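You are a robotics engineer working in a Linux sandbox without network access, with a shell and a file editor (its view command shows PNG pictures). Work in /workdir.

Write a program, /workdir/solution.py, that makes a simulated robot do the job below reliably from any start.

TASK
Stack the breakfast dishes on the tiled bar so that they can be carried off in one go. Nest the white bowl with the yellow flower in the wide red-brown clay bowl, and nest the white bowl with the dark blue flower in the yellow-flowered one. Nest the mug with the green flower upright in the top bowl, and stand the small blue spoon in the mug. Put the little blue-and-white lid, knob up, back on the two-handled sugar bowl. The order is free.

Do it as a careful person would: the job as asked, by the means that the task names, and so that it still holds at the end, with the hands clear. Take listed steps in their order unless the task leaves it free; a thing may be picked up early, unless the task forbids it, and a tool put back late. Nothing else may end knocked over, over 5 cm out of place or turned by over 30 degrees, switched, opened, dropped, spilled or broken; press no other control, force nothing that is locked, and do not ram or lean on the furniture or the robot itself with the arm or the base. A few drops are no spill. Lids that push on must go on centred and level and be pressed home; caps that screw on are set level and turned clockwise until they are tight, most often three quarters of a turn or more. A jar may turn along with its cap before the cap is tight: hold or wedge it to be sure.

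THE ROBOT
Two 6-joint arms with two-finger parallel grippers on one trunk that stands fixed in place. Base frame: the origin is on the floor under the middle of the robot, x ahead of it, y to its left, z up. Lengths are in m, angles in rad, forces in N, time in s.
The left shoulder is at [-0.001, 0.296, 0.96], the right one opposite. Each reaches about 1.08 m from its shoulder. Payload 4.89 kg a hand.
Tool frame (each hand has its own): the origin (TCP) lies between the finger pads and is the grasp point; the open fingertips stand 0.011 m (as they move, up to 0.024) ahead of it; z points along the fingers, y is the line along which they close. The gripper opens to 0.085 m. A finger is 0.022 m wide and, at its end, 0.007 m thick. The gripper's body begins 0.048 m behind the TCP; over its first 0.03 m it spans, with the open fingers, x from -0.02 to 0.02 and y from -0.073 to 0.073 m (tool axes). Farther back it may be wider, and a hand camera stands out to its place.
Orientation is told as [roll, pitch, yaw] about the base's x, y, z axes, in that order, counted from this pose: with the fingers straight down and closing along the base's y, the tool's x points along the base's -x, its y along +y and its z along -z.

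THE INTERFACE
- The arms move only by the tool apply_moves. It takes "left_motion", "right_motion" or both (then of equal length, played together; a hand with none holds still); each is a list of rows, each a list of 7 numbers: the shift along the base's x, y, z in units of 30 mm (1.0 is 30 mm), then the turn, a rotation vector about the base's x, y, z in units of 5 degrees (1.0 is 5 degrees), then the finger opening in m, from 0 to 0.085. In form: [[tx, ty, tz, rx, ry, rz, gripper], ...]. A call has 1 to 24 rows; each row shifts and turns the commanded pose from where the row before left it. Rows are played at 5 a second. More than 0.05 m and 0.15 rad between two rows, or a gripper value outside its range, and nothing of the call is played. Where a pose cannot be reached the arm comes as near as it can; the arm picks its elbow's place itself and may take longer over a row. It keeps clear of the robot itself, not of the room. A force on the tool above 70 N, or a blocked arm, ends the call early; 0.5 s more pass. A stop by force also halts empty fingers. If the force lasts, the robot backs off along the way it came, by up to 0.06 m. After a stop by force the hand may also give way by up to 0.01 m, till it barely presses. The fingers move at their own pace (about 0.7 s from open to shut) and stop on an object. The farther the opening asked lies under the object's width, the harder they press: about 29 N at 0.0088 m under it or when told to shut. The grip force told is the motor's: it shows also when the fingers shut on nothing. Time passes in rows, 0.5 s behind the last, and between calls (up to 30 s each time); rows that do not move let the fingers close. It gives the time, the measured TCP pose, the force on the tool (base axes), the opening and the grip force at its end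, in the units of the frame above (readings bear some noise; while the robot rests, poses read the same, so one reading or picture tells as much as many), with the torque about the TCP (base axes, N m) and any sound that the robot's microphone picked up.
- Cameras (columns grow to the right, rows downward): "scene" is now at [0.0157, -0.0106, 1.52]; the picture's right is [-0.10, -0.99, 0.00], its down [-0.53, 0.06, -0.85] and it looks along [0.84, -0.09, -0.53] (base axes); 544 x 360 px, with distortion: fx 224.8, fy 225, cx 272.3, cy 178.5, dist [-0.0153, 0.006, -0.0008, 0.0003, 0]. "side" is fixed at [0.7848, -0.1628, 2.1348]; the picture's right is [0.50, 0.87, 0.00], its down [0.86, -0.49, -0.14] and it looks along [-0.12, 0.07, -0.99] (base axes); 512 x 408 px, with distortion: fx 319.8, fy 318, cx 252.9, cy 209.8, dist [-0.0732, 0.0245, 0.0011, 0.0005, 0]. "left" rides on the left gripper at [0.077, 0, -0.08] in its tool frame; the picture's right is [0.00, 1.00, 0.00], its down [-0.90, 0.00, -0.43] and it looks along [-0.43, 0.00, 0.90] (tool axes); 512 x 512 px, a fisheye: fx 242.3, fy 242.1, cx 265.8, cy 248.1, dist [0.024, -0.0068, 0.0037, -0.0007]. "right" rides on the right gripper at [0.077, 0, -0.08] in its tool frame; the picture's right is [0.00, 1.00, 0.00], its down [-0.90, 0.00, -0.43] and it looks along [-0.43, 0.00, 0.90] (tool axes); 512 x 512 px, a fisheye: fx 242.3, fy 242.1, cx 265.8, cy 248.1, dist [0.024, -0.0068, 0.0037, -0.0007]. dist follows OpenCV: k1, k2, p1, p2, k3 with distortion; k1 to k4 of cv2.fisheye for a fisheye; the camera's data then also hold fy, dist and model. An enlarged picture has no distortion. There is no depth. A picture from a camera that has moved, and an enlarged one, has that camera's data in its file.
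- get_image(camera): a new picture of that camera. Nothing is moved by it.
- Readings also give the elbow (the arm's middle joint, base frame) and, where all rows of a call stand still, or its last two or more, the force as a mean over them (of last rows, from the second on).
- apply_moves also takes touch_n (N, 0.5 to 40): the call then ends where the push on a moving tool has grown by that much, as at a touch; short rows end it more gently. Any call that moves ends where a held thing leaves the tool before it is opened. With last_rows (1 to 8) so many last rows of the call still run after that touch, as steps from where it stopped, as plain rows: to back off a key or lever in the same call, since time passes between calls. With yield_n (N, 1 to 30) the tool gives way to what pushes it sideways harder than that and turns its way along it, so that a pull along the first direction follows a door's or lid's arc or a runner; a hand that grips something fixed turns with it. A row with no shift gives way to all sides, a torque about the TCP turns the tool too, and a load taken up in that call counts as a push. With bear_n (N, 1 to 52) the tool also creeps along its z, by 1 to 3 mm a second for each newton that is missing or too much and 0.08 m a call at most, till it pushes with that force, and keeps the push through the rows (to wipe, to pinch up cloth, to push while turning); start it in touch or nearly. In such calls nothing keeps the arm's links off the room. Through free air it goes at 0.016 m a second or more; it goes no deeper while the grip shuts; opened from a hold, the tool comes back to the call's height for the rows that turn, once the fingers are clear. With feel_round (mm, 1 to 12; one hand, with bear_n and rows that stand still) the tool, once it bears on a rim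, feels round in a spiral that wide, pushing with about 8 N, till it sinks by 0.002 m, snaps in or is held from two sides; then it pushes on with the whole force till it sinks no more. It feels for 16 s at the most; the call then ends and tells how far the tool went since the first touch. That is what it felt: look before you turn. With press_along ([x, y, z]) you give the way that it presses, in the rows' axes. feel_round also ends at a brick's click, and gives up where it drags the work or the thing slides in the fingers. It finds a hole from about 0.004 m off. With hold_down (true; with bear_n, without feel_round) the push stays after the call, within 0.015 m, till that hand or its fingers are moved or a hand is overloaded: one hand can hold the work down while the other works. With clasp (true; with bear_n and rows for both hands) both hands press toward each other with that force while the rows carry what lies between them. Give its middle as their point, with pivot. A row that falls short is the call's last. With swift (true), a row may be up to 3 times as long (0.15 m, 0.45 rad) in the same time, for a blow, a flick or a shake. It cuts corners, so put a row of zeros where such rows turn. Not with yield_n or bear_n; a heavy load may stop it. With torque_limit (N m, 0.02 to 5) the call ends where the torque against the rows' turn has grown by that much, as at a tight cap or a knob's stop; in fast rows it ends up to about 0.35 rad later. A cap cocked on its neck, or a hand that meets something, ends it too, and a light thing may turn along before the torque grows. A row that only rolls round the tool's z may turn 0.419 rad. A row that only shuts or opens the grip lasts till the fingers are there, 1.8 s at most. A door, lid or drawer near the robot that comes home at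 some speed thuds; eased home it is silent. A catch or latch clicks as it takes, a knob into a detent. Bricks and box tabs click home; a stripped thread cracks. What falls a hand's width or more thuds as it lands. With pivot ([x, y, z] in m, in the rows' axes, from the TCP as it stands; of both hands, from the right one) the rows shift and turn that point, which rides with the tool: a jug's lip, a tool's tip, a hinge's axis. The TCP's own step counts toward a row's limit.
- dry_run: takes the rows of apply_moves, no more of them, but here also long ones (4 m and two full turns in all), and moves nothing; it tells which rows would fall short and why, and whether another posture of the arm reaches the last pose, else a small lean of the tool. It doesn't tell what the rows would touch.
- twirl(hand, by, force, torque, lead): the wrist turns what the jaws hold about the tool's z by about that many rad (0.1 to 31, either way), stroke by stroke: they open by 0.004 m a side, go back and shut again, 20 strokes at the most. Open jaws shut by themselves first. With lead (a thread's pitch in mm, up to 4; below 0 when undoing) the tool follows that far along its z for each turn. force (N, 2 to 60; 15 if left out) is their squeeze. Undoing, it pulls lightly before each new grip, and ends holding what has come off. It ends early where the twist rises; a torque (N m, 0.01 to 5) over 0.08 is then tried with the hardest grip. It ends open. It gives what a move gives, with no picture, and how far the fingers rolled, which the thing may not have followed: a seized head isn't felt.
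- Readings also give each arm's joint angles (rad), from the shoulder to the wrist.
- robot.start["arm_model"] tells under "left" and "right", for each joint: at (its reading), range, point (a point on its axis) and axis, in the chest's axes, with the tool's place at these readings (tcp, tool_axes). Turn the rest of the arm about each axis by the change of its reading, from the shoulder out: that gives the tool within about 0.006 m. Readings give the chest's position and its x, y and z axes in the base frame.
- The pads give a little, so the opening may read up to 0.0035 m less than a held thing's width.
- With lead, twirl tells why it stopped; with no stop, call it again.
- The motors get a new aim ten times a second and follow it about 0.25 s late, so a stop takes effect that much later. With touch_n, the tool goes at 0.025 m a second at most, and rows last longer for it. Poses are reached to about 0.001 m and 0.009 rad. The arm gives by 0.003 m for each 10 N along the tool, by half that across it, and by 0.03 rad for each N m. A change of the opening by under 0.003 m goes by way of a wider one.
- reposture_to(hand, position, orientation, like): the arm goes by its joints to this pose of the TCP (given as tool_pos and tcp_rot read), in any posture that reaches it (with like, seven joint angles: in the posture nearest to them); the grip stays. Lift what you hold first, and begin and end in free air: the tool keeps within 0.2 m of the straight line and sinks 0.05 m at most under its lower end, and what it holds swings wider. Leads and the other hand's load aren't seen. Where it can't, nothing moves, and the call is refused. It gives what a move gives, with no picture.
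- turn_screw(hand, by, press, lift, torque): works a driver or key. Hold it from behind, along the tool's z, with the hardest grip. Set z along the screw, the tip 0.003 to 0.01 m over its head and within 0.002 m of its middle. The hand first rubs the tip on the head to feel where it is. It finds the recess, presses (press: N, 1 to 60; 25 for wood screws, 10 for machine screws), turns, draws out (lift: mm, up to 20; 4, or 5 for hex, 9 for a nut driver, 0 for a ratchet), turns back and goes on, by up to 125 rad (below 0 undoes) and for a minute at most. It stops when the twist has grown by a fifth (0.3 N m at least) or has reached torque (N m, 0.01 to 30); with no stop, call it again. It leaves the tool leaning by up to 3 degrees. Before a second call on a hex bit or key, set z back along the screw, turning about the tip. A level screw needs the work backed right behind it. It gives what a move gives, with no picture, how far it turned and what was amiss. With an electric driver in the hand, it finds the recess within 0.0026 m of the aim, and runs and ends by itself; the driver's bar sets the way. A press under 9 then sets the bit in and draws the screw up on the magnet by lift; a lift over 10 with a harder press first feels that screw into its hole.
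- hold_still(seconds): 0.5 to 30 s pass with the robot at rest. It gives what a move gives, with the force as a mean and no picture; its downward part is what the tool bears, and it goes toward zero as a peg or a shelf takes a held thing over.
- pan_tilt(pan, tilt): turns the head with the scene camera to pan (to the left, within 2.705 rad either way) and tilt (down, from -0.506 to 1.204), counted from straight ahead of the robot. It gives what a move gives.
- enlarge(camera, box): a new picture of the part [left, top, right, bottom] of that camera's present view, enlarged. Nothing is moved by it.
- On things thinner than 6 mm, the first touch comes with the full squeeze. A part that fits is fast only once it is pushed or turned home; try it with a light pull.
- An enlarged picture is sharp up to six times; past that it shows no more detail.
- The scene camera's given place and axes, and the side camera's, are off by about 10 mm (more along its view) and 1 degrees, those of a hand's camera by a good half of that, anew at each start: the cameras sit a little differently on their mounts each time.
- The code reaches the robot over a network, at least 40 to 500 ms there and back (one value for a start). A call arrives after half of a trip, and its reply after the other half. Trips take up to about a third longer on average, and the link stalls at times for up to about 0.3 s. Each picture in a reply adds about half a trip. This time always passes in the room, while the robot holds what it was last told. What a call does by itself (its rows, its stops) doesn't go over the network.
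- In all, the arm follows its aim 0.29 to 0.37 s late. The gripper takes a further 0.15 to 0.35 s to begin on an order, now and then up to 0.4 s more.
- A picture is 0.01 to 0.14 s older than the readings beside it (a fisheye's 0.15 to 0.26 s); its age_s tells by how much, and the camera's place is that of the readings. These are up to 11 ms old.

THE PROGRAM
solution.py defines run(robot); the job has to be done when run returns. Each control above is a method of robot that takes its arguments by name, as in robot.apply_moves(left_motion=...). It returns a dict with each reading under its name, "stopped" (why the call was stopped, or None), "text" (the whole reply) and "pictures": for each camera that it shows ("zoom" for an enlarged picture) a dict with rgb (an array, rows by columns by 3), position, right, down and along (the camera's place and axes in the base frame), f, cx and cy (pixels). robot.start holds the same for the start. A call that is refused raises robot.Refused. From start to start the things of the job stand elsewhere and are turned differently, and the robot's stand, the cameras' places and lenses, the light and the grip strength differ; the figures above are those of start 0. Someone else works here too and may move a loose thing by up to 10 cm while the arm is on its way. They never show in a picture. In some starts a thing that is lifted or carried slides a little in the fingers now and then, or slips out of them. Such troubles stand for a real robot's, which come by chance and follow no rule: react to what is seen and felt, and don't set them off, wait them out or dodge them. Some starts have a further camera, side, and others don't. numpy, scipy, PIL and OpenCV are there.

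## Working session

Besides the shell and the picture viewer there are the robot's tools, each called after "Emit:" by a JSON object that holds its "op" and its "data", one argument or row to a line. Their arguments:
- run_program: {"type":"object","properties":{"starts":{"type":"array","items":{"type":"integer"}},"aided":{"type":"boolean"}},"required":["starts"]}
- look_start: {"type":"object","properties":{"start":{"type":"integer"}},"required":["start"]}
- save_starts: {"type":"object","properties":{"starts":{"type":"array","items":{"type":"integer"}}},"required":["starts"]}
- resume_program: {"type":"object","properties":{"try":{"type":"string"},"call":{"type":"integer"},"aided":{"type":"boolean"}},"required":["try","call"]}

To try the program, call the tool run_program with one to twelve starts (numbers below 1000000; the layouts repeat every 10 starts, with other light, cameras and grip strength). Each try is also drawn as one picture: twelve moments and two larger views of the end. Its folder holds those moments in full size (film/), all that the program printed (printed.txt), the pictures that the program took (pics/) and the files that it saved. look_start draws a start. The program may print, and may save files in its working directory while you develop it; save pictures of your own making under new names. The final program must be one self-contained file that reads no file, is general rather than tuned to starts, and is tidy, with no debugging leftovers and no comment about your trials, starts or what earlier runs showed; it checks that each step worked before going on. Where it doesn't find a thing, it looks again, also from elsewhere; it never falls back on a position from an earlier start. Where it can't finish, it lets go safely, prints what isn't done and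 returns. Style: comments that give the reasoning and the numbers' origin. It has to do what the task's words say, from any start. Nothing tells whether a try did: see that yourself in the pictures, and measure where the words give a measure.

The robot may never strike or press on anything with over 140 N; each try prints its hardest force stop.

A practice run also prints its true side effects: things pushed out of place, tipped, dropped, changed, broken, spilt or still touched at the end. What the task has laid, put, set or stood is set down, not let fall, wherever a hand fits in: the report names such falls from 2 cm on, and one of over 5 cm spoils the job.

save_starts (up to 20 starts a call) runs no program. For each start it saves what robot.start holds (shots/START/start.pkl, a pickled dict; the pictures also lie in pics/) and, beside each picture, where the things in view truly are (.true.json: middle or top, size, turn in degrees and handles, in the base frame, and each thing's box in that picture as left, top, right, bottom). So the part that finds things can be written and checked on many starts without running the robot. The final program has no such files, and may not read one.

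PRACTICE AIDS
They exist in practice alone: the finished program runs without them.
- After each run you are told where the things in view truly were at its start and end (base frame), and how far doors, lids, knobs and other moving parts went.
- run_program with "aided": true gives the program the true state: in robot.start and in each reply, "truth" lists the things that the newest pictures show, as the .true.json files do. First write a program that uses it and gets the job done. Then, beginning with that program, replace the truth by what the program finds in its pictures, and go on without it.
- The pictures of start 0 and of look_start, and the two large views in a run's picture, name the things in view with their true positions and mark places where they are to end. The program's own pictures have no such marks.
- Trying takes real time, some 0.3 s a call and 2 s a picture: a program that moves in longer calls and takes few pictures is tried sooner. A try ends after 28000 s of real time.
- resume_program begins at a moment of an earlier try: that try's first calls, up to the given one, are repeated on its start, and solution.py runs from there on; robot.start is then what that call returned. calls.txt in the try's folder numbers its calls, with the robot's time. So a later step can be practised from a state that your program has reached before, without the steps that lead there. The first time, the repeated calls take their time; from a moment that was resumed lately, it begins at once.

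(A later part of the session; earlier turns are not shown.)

```bash
cd /workdir && wc -l src/*.py && cat src/00_head.py src/10_geometry.py src/20_arm.py
```

```text
   10 src/00_head.py
   83 src/10_geometry.py
   48 src/20_arm.py
  166 src/30_camera.py
  449 src/40_shapes.py
  227 src/50_room.py
   97 src/60_robot.py
  490 src/70_job.py
 1570 total
from functools import lru_cache
from itertools import combinations, product
from typing import NamedTuple

import cv2
import numpy as np
from scipy.optimize import least_squares
from scipy.spatial.distance import cdist
from scipy.spatial.transform import Rotation

# ---------------------------------------------------------------------------
# Poses (4 x 4 matrices in the base frame; metres and radians throughout)
# ---------------------------------------------------------------------------

UP = np.array([0.0, 0.0, 1.0])
FINGERS_DOWN = np.diag([-1.0, 1.0, -1.0, 1.0])  # the tool at roll = pitch = yaw = 0


def shift(x=0.0, y=0.0, z=0.0):
    """A translation, or an array of them."""
    x, y, z = np.broadcast_arrays(x, y, z)
    pose = np.tile(np.eye(4), x.shape + (1, 1))
    pose[..., 0, 3], pose[..., 1, 3], pose[..., 2, 3] = x, y, z
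    return pose


def turn(axis, angle):
    """A rotation about the axis "x", "y" or "z", or an array of them."""
    i, j = {"x": (1, 2), "y": (2, 0), "z": (0, 1)}[axis]
    pose = np.tile(np.eye(4), np.shape(angle) + (1, 1))
    pose[..., i, i] = pose[..., j, j] = np.cos(angle)
    pose[..., j, i] = np.sin(angle)
    pose[..., i, j] = -np.sin(angle)
    return pose


def nudge(step):
    """The pose of a shift (first three numbers) and a rotation vector (last three)."""
    step = np.asarray(step, float)
    pose = shift(step[..., 0], step[..., 1], step[..., 2])
    pose[..., :3, :3] = Rotation.from_rotvec(step[..., 3:].copy()).as_matrix()
    return pose


def step_between(a, b):
    """The shift and the rotation vector, in base axes, that lead from pose a to pose b."""
    rotation = b[..., :3, :3] @ np.swapaxes(a[..., :3, :3], -1, -2)
    return np.concatenate([b[..., :3, 3] - a[..., :3, 3],
                           Rotation.from_matrix(rotation).as_rotvec()], -1)


def stepped(pose, step):
    """The pose after such a step: the inverse of step_between."""
    change = nudge(step)
    result = change @ pose
    result[..., :3, 3] = pose[..., :3, 3] + change[..., :3, 3]
    return result


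def line(a, b, count):
    """Evenly spaced poses from a to b, both included."""
    return stepped(a, np.linspace(0, 1, count)[:, None] * step_between(a, b))


def transform(pose, points):
    """Points (n, 3) of a pose's own frame, told in the base frame."""
    return points @ np.swapaxes(pose[..., :3, :3], -1, -2) + pose[..., None, :3, 3]


def leaning(place, azimuth, lean=0.0, roll=0.0):
    """The tool at a place, its fingers leaning from straight down toward the azimuth."""
    return shift(*place) @ turn("z", azimuth) @ turn("y", -lean) @ turn("z", roll) @ FINGERS_DOWN


def raised(pose, height):
    return shift(z=height) @ pose


def backed_off(tool, way=0.07):
    """The tool drawn back along its fingers; 70 mm takes them clear of any dish."""
    return tool @ shift(z=-way)


def tilt_of(pose):
    """How far the z axis of a thing is from upright."""
    return np.arccos(np.clip(pose[2, 2], -1, 1))


def distance(a, b):
    """The horizontal distance between two poses."""
    return np.linalg.norm(a[:2, 3] - b[:2, 3])


# ---------------------------------------------------------------------------
# The arms
# ---------------------------------------------------------------------------

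HANDS = ("left", "right")

# The right arm as robot.start["arm_model"] gives it; the left one is its mirror image.
SHOULDER = np.array([0.06, -0.42, 0.96])
UPPER_ARM, FOREARM, WRIST_SIDE, WRIST_AHEAD, WRIST_TO_TCP = 0.425, 0.392, 0.134, 0.1, 0.242
MIRROR = np.diag([1.0, -1.0, 1.0, 1.0])
# The joints' ranges, drawn in so that the elbow stays bent and the middle wrist
# joint stays 20 degrees off the line-up in which the wrist locks.
JOINT_LOW = np.array([-2.0, -1.5, 0.25, -1.05, 0.35, -3.0])
JOINT_HIGH = np.array([2.0, 1.8, 2.6, 4.6, 2.79, 3.0])


def joints_for(hand, tool):
    """The six joint angles that give a tool pose with the elbow up; NaN if out of reach."""
    if hand == "left":
        tool = MIRROR @ tool @ MIRROR
    x, y, z = np.moveaxis(tool[..., :3, 3] - WRIST_TO_TCP * tool[..., :3, 2] - SHOULDER, -1, 0)
    with np.errstate(invalid="ignore"):
        out = np.sqrt(x * x + y * y - WRIST_SIDE ** 2)
        pan = np.arctan2(y, x) - np.arctan2(WRIST_SIDE, out)
        m = turn("z", -pan) @ tool @ FINGERS_DOWN
        pitch = np.arctan2(m[..., 0, 2], m[..., 2, 2])
        out, z = out - WRIST_AHEAD * np.cos(pitch), z + WRIST_AHEAD * np.sin(pitch)
        elbow = np.arccos((out * out + z * z - UPPER_ARM ** 2 - FOREARM ** 2)
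                          / (2 * UPPER_ARM * FOREARM))
        lift = np.arctan2(out, z) - np.arctan2(FOREARM * np.sin(elbow),
                                               UPPER_ARM + FOREARM * np.cos(elbow))
        return np.stack([pan, lift, elbow, lift + elbow - pitch,
                         np.arccos(np.clip(-m[..., 1, 2], -1, 1)),
                         -np.arctan2(m[..., 1, 0], m[..., 1, 1])], -1)


def links_for(hand, joints):
    """The frames of the elbow, the forearm's end, the wrist and the tool."""
    pan, lift, elbow, wrist1, wrist2, wrist3 = np.moveaxis(joints, -1, 0)
    at_elbow = shift(*SHOULDER) @ turn("z", pan) @ turn("y", lift) @ shift(z=UPPER_ARM)
    at_end = at_elbow @ turn("y", elbow) @ shift(z=FOREARM)
    at_wrist = at_end @ turn("y", -wrist1) @ shift(y=WRIST_SIDE)
    tool = (at_wrist @ shift(x=WRIST_AHEAD) @ turn("x", np.pi / 2 - wrist2) @ turn("z", -wrist3)
            @ FINGERS_DOWN @ shift(z=WRIST_TO_TCP))
    frames = [at_elbow, at_end, at_wrist, tool]
    return [MIRROR @ f @ MIRROR for f in frames] if hand == "left" else frames
```

```bash
cd /workdir && cat src/50_room.py src/60_robot.py
```

```text
# ---------------------------------------------------------------------------
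# Keeping clear of things
# ---------------------------------------------------------------------------

MAST = Post((0.0, 0.0), 0.09, BAR, 1.7)  # it carries the robot's head
# Corners of the part of the bar that is well away from its edges, and a place in easy reach.
INLAND, MIDDLE = ((0.45, -0.4), (1.0, 0.65)), (0.68, 0.12)


def body_balls(hand, joints, opening):
    """Balls (x, y, z, radius) that cover an arm: four for the pads, two for their links, ..."""
    elbow, end, wrist, tool = links_for(hand, joints)
    gap, tip = opening / 2, fingertip(opening)
    pairs = [(gap + 0.003, tip - 0.009, 0.011), (gap + 0.006, tip - 0.03, 0.014),
             (gap + 0.01, tip - 0.055, 0.02), (0.048, -0.075, 0.026)]
    body = [(0, 0, -z, 0.044) for z in (0.085, 0.13, 0.18)] + [(0, 0, -WRIST_TO_TCP, 0.06)]
    camera = [(0.082, 0, -0.097, 0.024), (0.055, 0, -0.11, 0.022), (-0.035, 0, -0.08, 0.024)]
    hand_balls = np.array([(0, side * y, z, r) for y, z, r in pairs for side in (-1, 1)]
                          + body + camera)
    forearm = [elbow + t * (end - elbow) for t in (0, 0.3, 0.55, 0.8, 1)]
    centres = np.concatenate([transform(tool, hand_balls[:, :3]),
                              np.stack([f[..., :3, 3] for f in forearm + [wrist]], -2)], -2)
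    radii = np.r_[hand_balls[:, 3], 0.07, 0.05, 0.05, 0.05, 0.06, 0.06]
    return np.concatenate([centres, 0 * centres[..., :1] + radii[:, None]], -1)


def gap_between(balls, posts):
    """The least gap between any of the balls (..., n, 4) and any of the posts."""
    flat = balls.reshape(-1, 4)
    gap, z = np.full(len(flat), 0.3), flat[:, 2].copy()
    for places, radius, bottom, top in posts:
        out = cdist(np.reshape(places, (-1, 2)), flat[:, :2]).min(0) - radius
        over = np.maximum(z - top, bottom - z)
        corner = np.sqrt(out ** 2 + over ** 2)
        gap = np.minimum(gap, np.where((out > 0) & (over > 0), corner, np.maximum(out, over)))
    return (gap.reshape(balls.shape[:-1]) - balls[..., 3]).min(-1)


def post_round(name, pose):
    # On its side, a mug with handles all round would leave no room at its mouth.
    shape = SHAPES[name]
    points = transform(pose, shape.outline(0.005) if tilt_of(pose) > 1.2 else shape.bounds())
    middle = (points[:, :2].min(0) + points[:, :2].max(0)) / 2
    radius = np.linalg.norm(points[:, :2] - middle, axis=1).max()
    return Post(middle, radius, BAR, points[:, 2].max())


class Room:
    """What one arm has to keep clear of. Only the fingers may come near the `handled` posts."""

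    def __init__(self, hand, posts, handled):
        self.hand, self.posts, self.handled = hand, posts, handled

    def judge(self, tools, opening, load=None):
        """For each tool pose: the joints' least margin, the least gap, and the arm's strain."""
        joints = joints_for(self.hand, tools)
        margins = np.nan_to_num(np.minimum(joints - JOINT_LOW, JOINT_HIGH - joints), nan=-1)
        joints = np.nan_to_num(joints)
        balls = body_balls(self.hand, joints, opening)
        lowest = (balls[..., 4:, 2] - balls[..., 4:, 3]).min(-1)  # the pads may touch the bar
        gaps = [gap_between(balls, self.posts), gap_between(balls[..., 6:, :], self.handled),
                lowest - BAR + 0.005]
        if load is not None:
            points = transform(tools, load)
            balls = np.concatenate([points, 0 * points[..., :1]], -1)
            # The bar's height is known far better than a thing's place: half the gap will do.
            gaps += [gap_between(balls, self.posts + self.handled),
                     2 * (points[..., 2].min(-1) - BAR)]
        strain = ((0.06 / (np.maximum(margins, 0) + 0.06)).sum(-1)
                  + 0.2 * (joints[..., 4] - np.pi / 2) ** 2)
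        return margins.min(-1), np.min(gaps, axis=0), strain

    def cost(self, tools, opening):
        """The mean cost of each set of poses (last axis but two); infinite if one won't do."""
        margin, gap, strain = self.judge(tools, opening)
        cost = strain + 0.015 / np.maximum(gap, 0.002)
        return np.where((margin > 0) & (gap > 0.004), cost, np.inf).mean(-1)

    def turns(self, start, goal, t, loaded):
        """The tool's turns at the fractions t of a way; None if an end is out of reach.

        They follow the joints' own interpolation, which never winds a joint past its stop.
        A load that is about upright at both ends is kept upright in between.
        """
        first, last = joints_for(self.hand, np.array([start, goal]))
        if np.isnan(first + last).any():
            return None
        poses = links_for(self.hand, first + np.outer(t, last - first))[3]
        if loaded and start[2, :3] @ goal[2, :3] > np.cos(0.5):
            upward = np.outer(1 - t, start[2, :3]) + np.outer(t, goal[2, :3])  # in tool axes
            upward = np.einsum("nij,nj->ni", poses[:, :3, :3], upward)
            axis = np.cross(upward, UP)
            size = np.linalg.norm(axis, axis=1, keepdims=True) + 1e-9
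            poses = stepped(poses, np.c_[0 * axis, axis / size * np.arctan2(size, upward[:, 2:])])
        return poses

    def route(self, start, goal, opening, load=None):
        """A clear path of tool poses (up, across and down), or None.

        An empty hand passes well over things. A load goes round them and stays low, so
        that it has not far to fall if it slips.
        """
        t = np.linspace(0, 1, 25)
        track = self.turns(start, goal, t, load is not None)
        if track is None:
            return None
        straight = np.outer(1 - t, start[:3, 3]) + np.outer(t, goal[:3, 3])
        way = step_between(start, goal)
        aside = np.cross(UP, way[:3]) / (np.linalg.norm(way[:2]) + 0.02)
        along = t * (np.linalg.norm(way[:2]) + 0.05 * np.linalg.norm(way[3:]))
        # Against the cost of a narrow gap, these prices of height settle on 80 and 30 mm.
        price = 3 if load is None else 40
        lifts = np.arange(0, 0.55, 0.05) ** 2
        box = -np.inf, np.inf
        if load is not None:
            straight[:, 2] = straight[:, 2].min()
            lifts = np.r_[lifts, abs(way[2])]
            # Its detours lead toward the middle of the bar only, never over the edge.
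            known = np.vstack([straight, (*MIDDLE, straight[0, 2])])
            box = known.min(0), known.max(0)
        # It keeps 8 mm clear, but may begin or end in a tighter spot if it gains room from there.
        first, last = self.judge(np.array([start, goal]), opening, load)[1] - 0.002
        gone = np.pad(along, 6, "edge")
        needed = np.minimum(np.minimum(first + 0.3 * gone, last + 0.3 * gone[::-1]), 0.008)

        def rate(poses):
            margin, gap, strain = self.judge(poses, opening, load)
            height = poses[..., 2, 3] - straight[:, 2].min()
            cost = 1 + strain + 0.015 / np.maximum(gap - 0.012, 0.002) + price * height
            return margin > -0.04, gap, cost

        best, least = None, np.inf
        for bulge in (0, 0.06, -0.06, 0.13, -0.13, 0.22, -0.22):
            track[:, :3, 3] = np.clip(straight + np.outer(bulge * np.sin(np.pi * t), aside), *box)
            options = raised(track, lifts[:, None])
            reached, gap, cost = rate(options)
            heights = options[np.argmin(cost + 100 * ~(reached & (gap > 0.01)), axis=0),
                              range(len(t)), 2, 3]
            heights[[0, -1]] = np.maximum(heights[[0, -1]], (start[2, 3], goal[2, 3]))
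            track[:, 2, 3] = (heights - abs(along[:, None] - along)).max(1)  # ramps of 45 degrees
            path = np.concatenate([line(start, track[0], 6), track, line(track[-1], goal, 6)])
            reached, gap, cost = rate(path)
            jump = abs(np.diff(joints_for(self.hand, path), axis=0)).max()
            total = cost[1:] @ np.linalg.norm(np.diff(path[:, :3, 3], axis=0), axis=1)
            if reached.all() and (gap > needed).all() and jump < 0.6 and total < least:
                best, least = path, total
        return best


# ---------------------------------------------------------------------------
# How each thing is held, and where it belongs
# ---------------------------------------------------------------------------

class Hold(NamedTuple):
    tool: np.ndarray         # its pose in the thing's frame; round things take any azimuth
    cost: float
    opening: float           # of the fingers on the way in
    widths: tuple            # range of the opening read with the thing held
    release: float           # opening that lets it go
    off_handle: float = 0.0  # how far round the mug from its handle it has to be


def bowl_holds():
    """The fingers lie along the wall, which slopes by 44 degrees, and pinch it 18 mm deep.

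    Between nested walls there is little more room than the outer finger needs, hence the
    narrow release.
    """
    return [Hold(leaning((-0.0795, 0, 0.056), 0, np.radians(44), roll) @ shift(z=0.018 - 0.024),
                 0.0, 0.036, (0.003, 0.009), 0.0105) for roll in (-np.pi / 2, np.pi / 2)]


def lid_holds():
    """The knob, 36 mm wide at 60 mm up, lies between the pads' ends, clear of the dome."""
    return [Hold(leaning((0, 0, 0.061), 0, np.radians(lean)) @ shift(x=-0.004, z=-0.018),
                 abs(lean - 35) / 60, 0.06, (0.028, 0.04), 0.056) for lean in (15, 35, 50, 62)]


def mug_holds():
    """The wall is pinched with the pads' whole 38 mm, or as deep as their links clear the rim.

    Leaning along the wall spoils the fit, but adds reach and gets at a mug on its side. If its
    mouth is out of reach too, it is stood up by the waist, 78 mm wide, between wide open fingers.
    """
    wall = [Hold(leaning((0.037, 0, 0.0915), np.pi / 2, lean, roll)
                 @ shift(z=0.038 - 0.024 - 0.0195 * abs(np.tan(lean))),
                 2.5 * abs(lean), 0.032, (0.003, 0.015), 0.026, np.radians(50))
            for lean in np.radians((-45, -28, -13, 0, 13, 28, 45)) for roll in (0, np.pi)]
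    waist = [Hold(leaning((0, 0, 0.05), np.pi, np.radians(75), roll) @ shift(z=-0.005),
                  0.0, 0.085, (0.072, 0.082), 0.085, np.radians(110)) for roll in (0, np.pi)]
    return wall + waist


def spoon_holds():
    """The handle is taken 18 mm from its end, with the fingertips on the bar.

    The camera is toward the spoon's bowl; fingers that lean that way too keep it high, with
    the mug in sight. A hold by the neck only serves to fetch the spoon out of a tight spot.
    """
    return [Hold(leaning((x, 0, 0), np.pi + np.radians(skew), -np.radians(lean))
                 @ shift(x=0.011 * np.sign(lean), z=-0.0235),
                 (28 - lean) / 40 + abs(skew) / 12, 0.026, (0.004, 0.016), 0.03)
            for x, lean, skew in product((-0.052, 0.012), (-30, -15, 0, 15, 28), range(-12, 13, 6))]


class Handling(NamedTuple):
    target: str       # what it belongs in
    holds: list
    seat: np.ndarray  # its pose in the target's frame when it is let go
    slack: float      # how far over the seat it may touch down or rest; twice that aside


# In the order of work: the lid goes on before the stack has grown tall and is in the way.
HANDLING = {
    # If a bowl droops in the fingers, the outer one touches down early: 1 mm for each degree.
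    "yellow": Handling("clay", bowl_holds(), shift(z=0.014), 0.011),
    "blue": Handling("yellow", bowl_holds(), shift(z=0.015), 0.011),
    # The lid's skirt goes 6 mm into the sugar bowl, so a lid on the rim shows in its height.
    "lid": Handling("sugar", lid_holds(), shift(z=0.084), 0.003),
    "mug": Handling("blue", mug_holds(), shift(z=0.016), 0.007),
    # The spoon is let go on the mug's floor with both tip and handle 15 mm from the wall,
    # 10 degrees steeper than it comes to rest.
    "spoon": Handling("mug", spoon_holds(),
                      shift(0.018, 0, 0.005) @ turn("y", np.radians(65)) @ shift(x=-0.07), 0.012),
}


# ---------------------------------------------------------------------------
# Talking to the robot
# ---------------------------------------------------------------------------

class Setback(Exception):
    """A step did not go as planned; the job takes stock and tries again."""


class Arm:
    """Moves one hand and takes its pictures."""

    def __init__(self, robot, hand):
        self.robot, self.hand = robot, hand
        self.pose, self.width = self.read(robot.start)
        self.aim = self.pose                   # where the next call's first row counts from
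        self.opening = min(self.width, 0.085)  # what the fingers are told
        self.mount = np.eye(4)

    def read(self, reply):
        pose = shift(*reply[self.hand + "_tool_pos"])
        pose[:3, :3] = Rotation.from_euler("xyz", reply[self.hand + "_tcp_rot"]).as_matrix()
        return pose @ FINGERS_DOWN, max(reply[self.hand + "_grip_width"], 0.0)

    def play(self, steps, **options):
        """One call of apply_moves, a row to each step. Tells why it stopped, if it did."""
        rows = [[*map(float, step[:3] / 0.03), *map(float, np.degrees(step[3:]) / 5),
                 float(self.opening)] for step in steps]
        try:
            reply = self.robot.apply_moves(**{self.hand + "_motion": rows}, **options)
        except self.robot.Refused as refusal:
            raise Setback(f"a move was refused ({refusal})") from refusal
        self.pose, self.width = self.read(reply)
        self.aim = self.pose
        return reply["stopped"]

    def follow(self, path, stride, touch=None):
        """Run along a path, stride metres (or three times as many radians) to the row.

        Tells whether a touch of that many newtons ended it; any other stop is a setback.
        """
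        steps = step_between(path[:-1], path[1:])
        rows = np.maximum(np.linalg.norm(steps[:, :3], axis=1),
                          np.linalg.norm(steps[:, 3:], axis=1) / 3) / stride
        rows = np.r_[0, np.cumsum(rows + 1e-9)]
        at = np.interp(np.linspace(0, rows[-1], int(np.ceil(rows[-1])) + 1)[1:], rows,
                       np.arange(len(path)))
        index = np.minimum(at.astype(int), len(steps) - 1)
        poses = stepped(path[index], (at - index)[:, None] * steps[index])
        for part in np.array_split(poses, int(np.ceil(len(poses) / 22))):
            # Two still rows let the arm, 0.35 s late, come to rest before a picture.
            part = np.concatenate([[self.aim], part, part[-1:], part[-1:]])
            stop = self.play(step_between(part[:-1], part[1:]),
                             **({"touch_n": touch} if touch else {}))
            if stop and touch and "as much as was asked" in stop:
                return True
            if stop:
                raise Setback(stop)
            if np.linalg.norm(step_between(self.pose, part[-1])[:3]) > 0.009:
                self.aim = part[-1]
                raise Setback(f"the {self.hand} hand fell short of its path")
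        return False

    def slide(self, goal, stride=0.012, touch=None):
        """Move in a straight line."""
        return self.follow(np.array([self.pose, goal]), stride, touch)

    def trim(self, goal):
        """Go there and mend what is left: long moves may end some 3 mm off, short ones 1 mm."""
        for _ in range(3):
            miss = step_between(self.pose, goal)
            if np.linalg.norm(miss[:3]) < 0.0013 and np.linalg.norm(miss[3:]) < 0.012:
                break
            self.slide(goal, 0.006)

    def fingers(self, opening):
        self.opening = opening
        self.play(np.zeros((3, 6)))

    def loosen(self, opening):
        """Open from a hold. If one finger lies under the other, the lower one stays put."""
        across = self.pose[:3, 1]
        steps = np.zeros((5, 6))
        steps[0, :3] = across * np.round(across[2]) * max(opening - self.width, 0) / 2
        self.opening = opening
        self.play(steps)

    def shoot(self):
        picture = self.robot.get_image(camera=self.hand)["pictures"][self.hand]
        return picture, self.pose, self.width

    def develop(self, shot):
        picture, tool, width = shot
        view = View(picture, self.mount)
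        view.hide_fingers(tool, width)
        return view
```

```bash
cd /workdir && cat src/70_job.py
```

```text
# ---------------------------------------------------------------------------
# The job
# ---------------------------------------------------------------------------

WORDS = {"clay": "clay bowl", "yellow": "yellow-flowered bowl", "blue": "blue-flowered bowl",
         "mug": "mug", "spoon": "spoon", "lid": "lid", "sugar": "sugar bowl"}
# The likeness from which a close view is believed: midway between what the thing scores
# and what its model scores when laid a few centimetres beside it.
CONVINCING = {"clay": 0.45, "yellow": 0.53, "blue": 0.53, "mug": 0.45, "sugar": 0.56,
              "lid": 0.47, "spoon": 0.65}

PARKED = {"left": leaning((0.3, 0.42, 1.3), 0), "right": leaning((0.3, -0.42, 1.3), 0)}
# Views that cover the bar from well above the dishes. Calibration needs them to differ both
# in turn and in lean. The left hand's first three show the ornaments from different sides.
SURVEY = {
    "left": [leaning((0.4, 0.62, 1.27), 0, 0.5), leaning((0.42, 0.33, 1.28), 0),
             leaning((0.47, 0.18, 1.28), 1.2, 0.7, -1.3), leaning((0.55, 0.1, 1.22), 0, 0, -1.9),
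             leaning((0.72, 0.05, 1.22), -0.2, 0.4), leaning((0.6, 0.03, 1.17), 0, -0.3),
             leaning((0.5, 0.1, 1.2), 0, 0, 2.0)],
    "right": [leaning((0.55, -0.2, 1.22), 0, 0, 1.9), leaning((0.76, -0.2, 1.22), 0, 0.35),
              leaning((0.6, -0.15, 1.17), 0, -0.3), leaning((0.6, -0.2, 1.2), -1.0, -0.3),
              leaning((0.5, -0.2, 1.2), 0, 0, -2.0)],
}
# Other views, lower and evenly spread, for a thing that has not been found.
HUNT = {hand: [leaning((x, y, 1.19), 0, lean)
               for y in ys for x, lean in ((0.45, -0.2), (0.72, 0.15))]
        for hand, ys in (("left", (0.6, 0.35, 0.1)), ("right", (0.0, -0.2, -0.4)))}


class Job:
    def __init__(self, robot):
        self.robot = robot
        self.arms = {hand: Arm(robot, hand) for hand in HANDS}
        self.arm = self.arms["right"]  # the one at work; the other is parked
        self.at = {}                   # where each resting thing was last seen
        self.missing = set(SHAPES)     # things that have to be looked for
        self.lost = set()              # things that no search has turned up
        self.done = set()              # things seen to rest where they belong
        self.handle = 0 * AZIMUTHS     # evidence for the mug's handle, in the mug's frame
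        self.ornaments = []
        self.around = None             # the thing that the fingers are round, open or shut
        self.hold = None               # how they are meant to sit on it
        self.grip = None               # its pose in the tool's frame, while it is held
        self.portrait = None           # its looks just before it was taken
        self.goal = self.arm.pose      # where the hand was last sent
        self.failed_goals = []

    # -- Getting about --------------------------------------------------------

    def stack_of(self, name):
        """The thing, and all that is nested with it."""
        return [thing for thing, pose in self.at.items() if distance(pose, self.at[name]) < 0.04]

    def room(self, hand, handled=None, without=None):
        """The obstacles for one hand, with the other arm parked."""
        other = HANDS[1 - HANDS.index(hand)]
        idle = body_balls(other, joints_for(other, PARKED[other]), 0.085)
        posts = self.ornaments + [MAST] + [Post((x, y), r, z - r, z + r) for x, y, z, r in idle]
        near = self.stack_of(handled) if handled else []
        things = {name: post_round(name, pose) for name, pose in self.at.items() if name != without}
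        return Room(hand, posts + [post for name, post in things.items() if name not in near],
                    [post for name, post in things.items() if name in near])

    def try_travel(self, goal, clearance=-np.inf):
        """Go to a pose with whatever the hand holds. Tells whether there was a clear way."""
        arm, held, room = self.arm, self.grip is not None, self.room(self.arm.hand)
        load = transform(self.grip, SHAPES[self.around].bounds()) if held else None
        opening = max(arm.opening, arm.width)
        if room.judge(goal, opening, load)[1] < clearance:
            return False
        self.goal, path = goal, room.route(arm.pose, goal, opening, load)
        if path is not None:
            arm.follow(path, 0.026 if held else 0.038)
        return path is not None

    def travel(self, goal):
        if not self.try_travel(goal):
            raise Setback(f"the {self.arm.hand} hand has no clear way")

    def park(self):
        if np.linalg.norm(step_between(self.arm.pose, PARKED[self.arm.hand])) > 0.03:
            self.travel(PARKED[self.arm.hand])

    def work_with(self, hand):
        if hand != self.arm.hand:
            self.park()
            self.arm = self.arms[hand]

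    # -- Seeing ---------------------------------------------------------------

    def survey(self):
        """Calibrate both hand cameras, and find the ornaments and the dishes."""
        # Nothing is known yet of what stands on the bar, so keep above all that may.
        self.ornaments = [Post((0.7, 0.0), 1.0, BAR, BAR + 0.14)]
        views = {}
        for hand, arm in self.arms.items():
            self.work_with(hand)
            shots = [(self.robot.start["pictures"][hand], *arm.read(self.robot.start))]
            shots += [arm.shoot() for pose in SURVEY[hand] if self.try_travel(pose)]
            arm.mount = calibrate([arm.develop(shot) for shot in shots])
            views[hand] = [arm.develop(shot) for shot in shots]
        self.robot.pan_tilt(pan=0.3, tilt=0.55)
        head = View(self.robot.get_image(camera="scene")["pictures"]["scene"])
        self.ornaments = find_ornaments(views["left"] + views["right"] + [head])
        for name in SHAPES:
            self.locate(name, views["left"][1:6] + views["right"][1:3])

    def look(self):
        """A view from the hand at work. What it holds is checked and hidden from the view."""
        arm, name = self.arm, self.around
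        view = arm.develop(arm.shoot())
        if self.grip is None:
            return view
        if arm.width < self.hold.widths[0]:
            raise Setback(f"the {WORDS[name]} has left the fingers")
        # The pads fix it across the jaws; it may slide along them and swing between them.
        spread = np.array([0.004, 0.0015, 0.004, 0.05, 0.1, 0.03])
        fits = []
        for scale, tries in ((1, 600), (2.5, 4000)):
            fits.append(refine(self.portrait, [view], arm.pose @ self.grip, scale * spread,
                               arm.pose @ shift(z=0.018), tries, steps=(0.004, 0.002)))
            if fits[-1][1] > 0.72:  # a thing rightly tracked scores 0.8 or more
                break
        pose, like = max(fits, key=lambda fit: fit[1])
        if like < 0.55:
            raise Setback(f"the {WORDS[name]} does not sit in the fingers as it should")
        self.grip = np.linalg.inv(arm.pose) @ pose
        view.hide(transform(pose, SHAPES[name].outline(margin=0.003)))
        return view

    def lies_flat(self, name):
        return self.at[name][2, 3] < BAR + 0.001 and tilt_of(self.at[name]) < 0.01

    def sight(self, name, view, settled=False):
        """Bring a resting thing's pose up to date. Tells whether it showed where it should.

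        Height and tilt are left alone if it stands on the bar or is known to have settled.
        """
        shape = SHAPES[name]
        if name == "spoon" and distance(self.at[name], self.at["mug"]) < 0.04:
            pose, like = standing_spoon([view], self.at["mug"])
        else:
            spread = np.array([0.006, 0.006, 0.003, 0.05, 0.05, 0.1]) * shape.free
            if settled or self.lies_flat(name):
                spread[2:5] = 0
            pose, like = refine(shape, [view], self.at[name], spread, tries=200)
        if like < CONVINCING[name]:
            return False
        self.at[name] = pose
        if name == "mug":
            self.handle = self.handle + handle_evidence(view, pose)
        return True

    def locate(self, name, views, reach=None):
        """Search views for a thing, within reach of its last place or all over the bar."""
        shape, was = SHAPES[name], self.at.get(name)
        area = [(c - reach, c + reach) for c in was[:2, 3]] if reach else (SEARCH_X, SEARCH_Y)
        fits = search(name, views, *area, BAR)
        if name == "mug" and was is not None:
            bowls = [(SHAPES[bowl], self.at[bowl]) for bowl in ("clay", "yellow", "blue")
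                     if bowl in self.at]
            # Its painted wall scores 0.6 to 0.75; stripes and edges elsewhere up to 0.4.
            fits += [fit for fit in tumbled_mug(views, *area, bowls) if fit[1] > 0.5]
        if name == "spoon":
            if "mug" in self.done:
                fits.append(standing_spoon(views, self.at["mug"]))
        elif was is not None and not self.lies_flat(name):  # it may be nested, or lie askew
            fits += search(name, views, *area, was[2, 3])
            fits.append(refine(shape, views, was, [0.015, 0.015, 0.008, 0.15, 0.15, 0], tries=3000))
        pose, like = max(fits, key=lambda fit: fit[1], default=(None, 0))
        if like < 0.9 * CONVINCING[name]:  # from afar, fine rings blur
            return False
        if name in self.done:
            for thing in self.stack_of(name):
                self.at[thing] = shift(*(pose - was)[:2, 3]) @ self.at[thing]
        self.at[name] = pose
        self.missing.discard(name)
        if name == "mug":
            self.handle = sum(handle_evidence(view, pose) for view in views)
        return True

    def look_round(self, name):
        """Look for a thing from several spots over its last place. Tells whether it was found."""
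        print(f"Looking round for the {WORDS[name]}.")
        self.missing.add(name)
        middle, views = raised(self.arm.pose, 0.08), []
        if self.grip is None:
            # The fingers point at the bar from 0.22 m, just short of the place so as not to
            # hide it. Only a leaning hand reaches the far side of the bar.
            x, y, _ = self.at[name][:3, 3] - SHOULDER * (1, -1 if self.arm.hand == "left" else 1, 1)
            lean = np.interp(np.hypot(x, y), (0.55, 0.95), (0, 0.7))
            middle = (leaning((*self.at[name][:2, 3], BAR), np.arctan2(y, x), lean)
                      @ shift(-0.05, 0, -0.22))
        for x, y in ((0, 0), (0, 0.09), (-0.09, 0), (0, -0.09), (0.09, 0)):
            if self.try_travel(shift(x, y) @ middle, clearance=0.02):
                views.append(self.look())
                # Someone may have moved it by 0.1 m; after a fall it may roll twice as far.
                if len(views) > 1 and self.locate(name, views, reach=0.22):
                    return True
        return False

    def check(self, name, view, settled=False):
        """Bring a resting thing's pose up to date, from the view or else by looking round."""
        if not (self.sight(name, view, settled) or self.look_round(name)):
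            raise Setback(f"the {WORDS[name]} is not near its last place")

    def confirm(self, name, settled=False):
        """Tells whether a resting thing is still where it was, and keeps the hand there if so."""
        was, here = self.at[name], self.arm.pose
        self.check(name, self.look(), settled)
        stayed = np.linalg.norm(step_between(was, self.at[name]) / ((0.015,) * 3 + (0.3,) * 3)) < 1
        if stayed and self.arm.pose is not here:
            self.travel(here)
        return stayed

    def hunt(self, name):
        """Look for a thing with empty hands: at its last place, then twice over the whole bar."""
        if name in self.at and self.look_round(name):
            return
        hands = sorted(HANDS, key=lambda hand: hand != self.arm.hand)
        for hand, roll in zip(hands + hands[::-1], (0, 0, 1.5, 1.5)):
            self.work_with(hand)
            views = [self.look() for pose in HUNT[hand]
                     if self.try_travel(pose @ turn("z", roll), clearance=0.02)]
            if views and self.locate(name, views):
                return
        self.lost.add(name)
        raise Setback(f"the {WORDS[name]} is nowhere to be seen")

    def seated(self, name):
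        """Whether the thing was last seen resting properly in its target."""
        handling, pose = HANDLING[name], self.at[name]
        target = self.at[handling.target]
        if name == "spoon":
            return distance(pose, target) < 0.04 and tilt_of(pose) > 0.6
        x, y, z = (np.linalg.inv(target @ handling.seat) @ pose)[:3, 3]
        return (np.hypot(x, y) < 2 * handling.slack and abs(z) < handling.slack
                and tilt_of(pose) < np.radians(8))

    # -- Planning -------------------------------------------------------------

    def dislike(self, tools):
        """A cost for coming near a pose at which something has gone wrong before."""
        scale = [0.2, 0.2, 0.2, 0.5, 0.5, 0.5]
        return sum(1.5 * np.exp(-((step_between(tools, goal) / scale) ** 2).sum(-1))
                   for goal in self.failed_goals)

    def placings(self, name, grip, spins=AZIMUTHS):
        """The tool's poses 25 mm over the rim and in the seat, for each turn round the target.

        The thing is set level, even if its target stands a little askew.
        """
        target, seat = HANDLING[name].target, HANDLING[name].seat
        lowest = transform(seat, SHAPES[name].bounds())[:, 2].min()
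        axis = shift(*(self.at[target] @ shift(z=lowest))[:3, 3]) @ shift(z=-lowest)
        seats = axis @ turn("z", spins) @ seat @ np.linalg.inv(grip)
        return raised(seats, SHAPES[target].height + 0.025 - lowest), seats

    def placing_costs(self, hand, name, grip, starts):
        """The cost of each of those turns (last axis), coming from each of the tool's starts."""
        target = HANDLING[name].target
        hovers, seats = self.placings(name, grip)
        cost = self.room(hand, target, without=name).cost(
            np.stack([hovers, seats, backed_off(seats)], 1), HANDLING[name].holds[0].release)
        rim = self.at[target][2, 3] + SHAPES[target].height
        cost[seats[:, 2, 3] < rim + 0.01] = np.inf  # the fingers would be wedged in the target
        twist = abs(joints_for(hand, starts)[..., 5, None] - joints_for(hand, seats)[:, 5])
        return cost + self.dislike(hovers) + 0.1 * np.nan_to_num(twist)

    def choose_hold(self, name):
        """The hand and the hold that best suit both taking and placing."""
        pose, best, least = self.at[name], None, np.inf
        azimuths = np.zeros(1) if name == "spoon" else AZIMUTHS
        off_handle = np.arccos(np.cos(azimuths - AZIMUTHS[np.argmax(self.handle)]))
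        for hand, hold in product(HANDS, HANDLING[name].holds):
            if len(self.stack_of(name)) > 1:  # in a stack, there is little room for a finger
                hold = hold._replace(opening=min(hold.release + 0.006, hold.opening))
            holds = turn("z", azimuths) @ hold.tool
            tools = pose @ holds
            stations = np.stack([tools, backed_off(tools), raised(tools, 0.05)], 1)
            cost = hold.cost + self.room(hand, name, without=name).cost(stations, hold.opening)
            cost[off_handle < hold.off_handle - 1e-6] = np.inf
            if not np.isfinite(cost).any():
                continue
            # Placing costs 1 to 5. A hold that can't place it is a last resort, to move it on.
            placing = self.placing_costs(hand, name, np.linalg.inv(hold.tool), tools).min(1)
            cost += np.minimum(placing, 10) + self.dislike(backed_off(tools))
            cost += 50 * (tools[:, 2, 3].max() - tools[:, 2, 3])  # the high side, if it is askew
            camera = (tools @ shift(0.077, 0, -0.08))[:, 2, 3]  # from low down it sees little paint
            cost += 60 * np.maximum(post_round(name, pose).top + 0.025 - camera, 0)
            cost += max(pose[1, 3] * (1 if hand == "right" else -1), 0)  # reaching across
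            if distance(self.arm.pose, pose) < 0.2 and self.arm.pose[2, 3] < BAR + 0.2:
                turned = np.linalg.norm(step_between(tools, self.arm.pose)[:, 3:], axis=1)
                cost += 0.3 * turned if hand == self.arm.hand else 0.5  # one hand is at it already
            if cost.min() < least:
                best, least = (hand, hold._replace(tool=holds[np.argmin(cost)])), cost.min()
        if best is None:
            raise Setback(f"no hand can get at the {WORDS[name]}")
        return best

    # -- Taking and placing ---------------------------------------------------

    def approach(self, name):
        """Set the open fingers round the thing. Tells whether it was still as it was seen."""
        hand, self.hold = self.choose_hold(name)
        self.work_with(hand)
        arm, handle = self.arm, AZIMUTHS[np.argmax(self.handle)]
        arm.opening = self.hold.opening
        self.travel(backed_off(self.at[name] @ self.hold.tool))
        if not self.confirm(name):
            return False
        if name == "mug" and np.cos(handle - AZIMUTHS[np.argmax(self.handle)]) < 0.97:
            return False
        # In, ready to stop at a touch, and a last look before the fingers shut.
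        planned, self.around = self.at[name], name
        goal = planned @ self.hold.tool
        arm.trim(backed_off(goal, 0.05 if name == "mug" else 0.04))
        if arm.slide(raised(goal, 0.005 if name == "spoon" else 0), 0.005, touch=2.5):
            raise Setback(f"the fingers met something on their way to the {WORDS[name]}")
        view = self.look()
        if not self.sight(name, view) or distance(planned, self.at[name]) > 0.005:
            self.failed_goals.append(self.goal)
            self.withdraw()
            return False
        shape = SHAPES[name]
        self.portrait = shape if name == "spoon" else Portrait(shape, view, self.at[name])
        return True

    def take(self, name):
        if not any(self.approach(name) for _ in range(4)):
            raise Setback(f"the fingers could not be set round the {WORDS[name]}")
        arm, goal = self.arm, self.at[name] @ self.hold.tool
        if name == "spoon":  # only 3 mm thick: the fingertips have to be right on the bar
            arm.trim(raised(goal, 0.004))
            arm.slide(raised(goal, -0.006), 0.001, touch=2)
        else:
            arm.trim(goal)
        arm.fingers(0)
        if not self.hold.widths[0] < arm.width < self.hold.widths[1]:
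            raise Setback(f"the fingers shut to {1000 * arm.width:.0f} mm on the {WORDS[name]}")
        self.grip = taken = np.linalg.inv(arm.pose) @ self.at.pop(name)
        arm.slide(raised(arm.pose, 0.035), 0.008)
        self.look()
        # In a sound grip, what lies between the pads stays there to within a millimetre or so.
        slid = (self.grip @ np.linalg.inv(taken) @ shift(z=0.018))[2, 3] - 0.018
        if slid > 0.005:
            raise Setback(f"the {WORDS[name]} has slid {1000 * slid:.0f} mm out of the fingers")

    def lower(self, name, spin):
        """Lower the held thing from over its target. Tells whether it touched down in its seat."""
        arm, handling = self.arm, HANDLING[name]
        hover, seat = self.placings(name, self.grip, spin)
        arm.trim(hover)
        if arm.slide(raised(seat, 0.014), 0.005, touch=2):
            return False
        if name != "spoon":  # which is out of sight by now, and has room to spare
            self.sight(handling.target, self.look(), settled=True)
            _, seat = self.placings(name, self.grip, spin)
            if distance(arm.pose, seat) > 0.01:
                return False
            arm.trim(raised(seat, 0.011))
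        touched = arm.slide(raised(seat, -0.004 - handling.slack), 0.0015, touch=1.7)
        return touched and arm.pose[2, 3] - seat[2, 3] < handling.slack

    def carry(self, name):
        """Take the held thing to over its target. Gives the turn that it arrives in."""
        arm = self.arm
        cost = self.placing_costs(arm.hand, name, self.grip, arm.pose)
        for spin in AZIMUTHS[np.argsort(cost)[:np.isfinite(cost).sum()]]:
            hover = self.placings(name, self.grip, spin)[0]
            # With the spoon's tip over it, the mug would be at the very edge of the picture.
            if self.try_travel(backed_off(hover) if name == "spoon" else hover):
                return spin
        self.set_down(MIDDLE)
        raise Setback(f"the {WORDS[name]} needs another hold to reach its place")

    def place(self, name):
        target = HANDLING[name].target
        for _ in range(4):
            spin = self.carry(name)
            if self.confirm(target, settled=True):
                if self.lower(name, spin):
                    return self.let_go(self.arm.pose)
                print(f"The {WORDS[name]} did not touch down in its seat.")
                self.failed_goals.append(self.goal)
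                self.arm.slide(self.placings(name, self.grip, spin)[0], 0.008)
        raise Setback(f"the {WORDS[name]} would not go into the {WORDS[target]}")

    def let_go(self, tool):
        """Release the held thing, which is taken to rest where that pose of the tool puts it."""
        self.at[self.around], self.grip = tool @ self.grip, None
        self.arm.loosen(self.hold.release)
        self.withdraw()

    def withdraw(self):
        """Draw the open fingers out the way they point, slowly at first."""
        tool, self.around = self.arm.pose, None
        self.arm.slide(backed_off(tool, 0.025), 0.005)
        self.arm.slide(backed_off(tool))

    def set_down(self, near):
        """Stand the held thing, by touch, on a free spot of the bar as near as may be to (x, y)."""
        arm, name, room = self.arm, self.around, self.room(self.arm.hand)
        pose, steps = arm.pose @ self.grip, np.linspace(-0.15, 0.15, 7)
        x, y, spin = np.array(list(product(steps, steps, AZIMUTHS))).T
        spots = np.clip(pose[:2, 3] + np.c_[x, y], *INLAND)
        tools = shift(*spots.T, BAR) @ turn("z", spin) @ np.linalg.inv(self.grip)
        gap = gap_between(np.c_[spots, BAR + 0 * x, SHAPES[name].reach + 0 * x][:, None], room.posts)
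        cost = (room.cost(np.stack([tools, backed_off(tools)], 1), self.hold.release)
                + np.where(gap > 0.01, 0.03 / np.maximum(gap, 0.01), np.inf)
                + 20 * np.linalg.norm(spots - near, axis=1)
                + np.linalg.norm(step_between(arm.pose, tools)[:, 3:], axis=1))
        for goal in tools[np.argsort(cost)[:min(np.isfinite(cost).sum(), 20)]]:
            if self.try_travel(raised(goal, 0.03)):
                break
        else:  # hemmed in: straight down
            goal = raised(arm.pose, BAR - pose[2, 3])
        arm.slide(raised(goal, -0.02), 0.0025, touch=2)
        self.let_go(goal)

    def recover(self):
        """Empty and free the hand after a setback."""
        name, arm = self.around, self.arm
        if name is None:
            return
        if self.grip is not None:
            pose, handling = arm.pose @ self.grip, HANDLING[name]
            if arm.width > 0.001:
                return self.set_down(pose[:2, 3])
            # It has fallen: onto the bar, or perhaps into its target.
            target = self.at[handling.target]
            caught = distance(pose, target) < SHAPES[handling.target].radius + 0.02
            self.at[name] = target @ handling.seat if caught else shift(*pose[:2, 3], BAR)
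            self.grip = None
            self.missing.add(name)
        arm.fingers(self.hold.opening)
        self.withdraw()

    def step(self, name):
        """Put one thing where it belongs, and see that it rests there."""
        target = HANDLING[name].target
        for thing in (target, name):
            if thing in self.missing:
                self.hunt(thing)
        if not self.seated(name):
            self.take(name)
            self.place(name)
            view = self.look()
            if name == "spoon":  # it is judged against the mug, which it might have upset
                self.check(target, view)
            self.check(name, view)
            if target in self.done and not self.seated(target):
                self.done.remove(target)
        if not self.seated(name):
            raise Setback(f"the {WORDS[name]} does not rest in the {WORDS[target]} as it should")
        self.done.add(name)

    def attempt(self, action, *things):
        """Tells whether the action went through."""
        try:
            self.recover()
            action(*things)
            return True
        except Setback as setback:
            print(f"Setback: {setback}.")
            self.failed_goals.append(self.goal)
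            return False

    def work(self):
        if any(self.attempt(self.survey) for _ in range(3)):
            tries = dict.fromkeys(HANDLING, 12)
            while True:
                # A stack is built from the bottom: nothing goes on a dish that has yet to move.
                due = [name for name, handling in HANDLING.items()
                       if name not in self.done and tries[name]
                       and not self.lost & {name, handling.target}
                       and (handling.target in self.done or handling.target not in HANDLING)]
                if not due:
                    break
                tries[due[0]] -= 1
                self.attempt(self.step, due[0])
        if not any(self.attempt(self.park) for _ in range(4)):
            print(f"The {self.arm.hand} hand could not be parked.")
        for name, handling in HANDLING.items():
            state = "Done" if name in self.done else "NOT done"
            print(f"{state}: {WORDS[name]} to {WORDS[handling.target]}.")


def run(robot):
    Job(robot).work()
```

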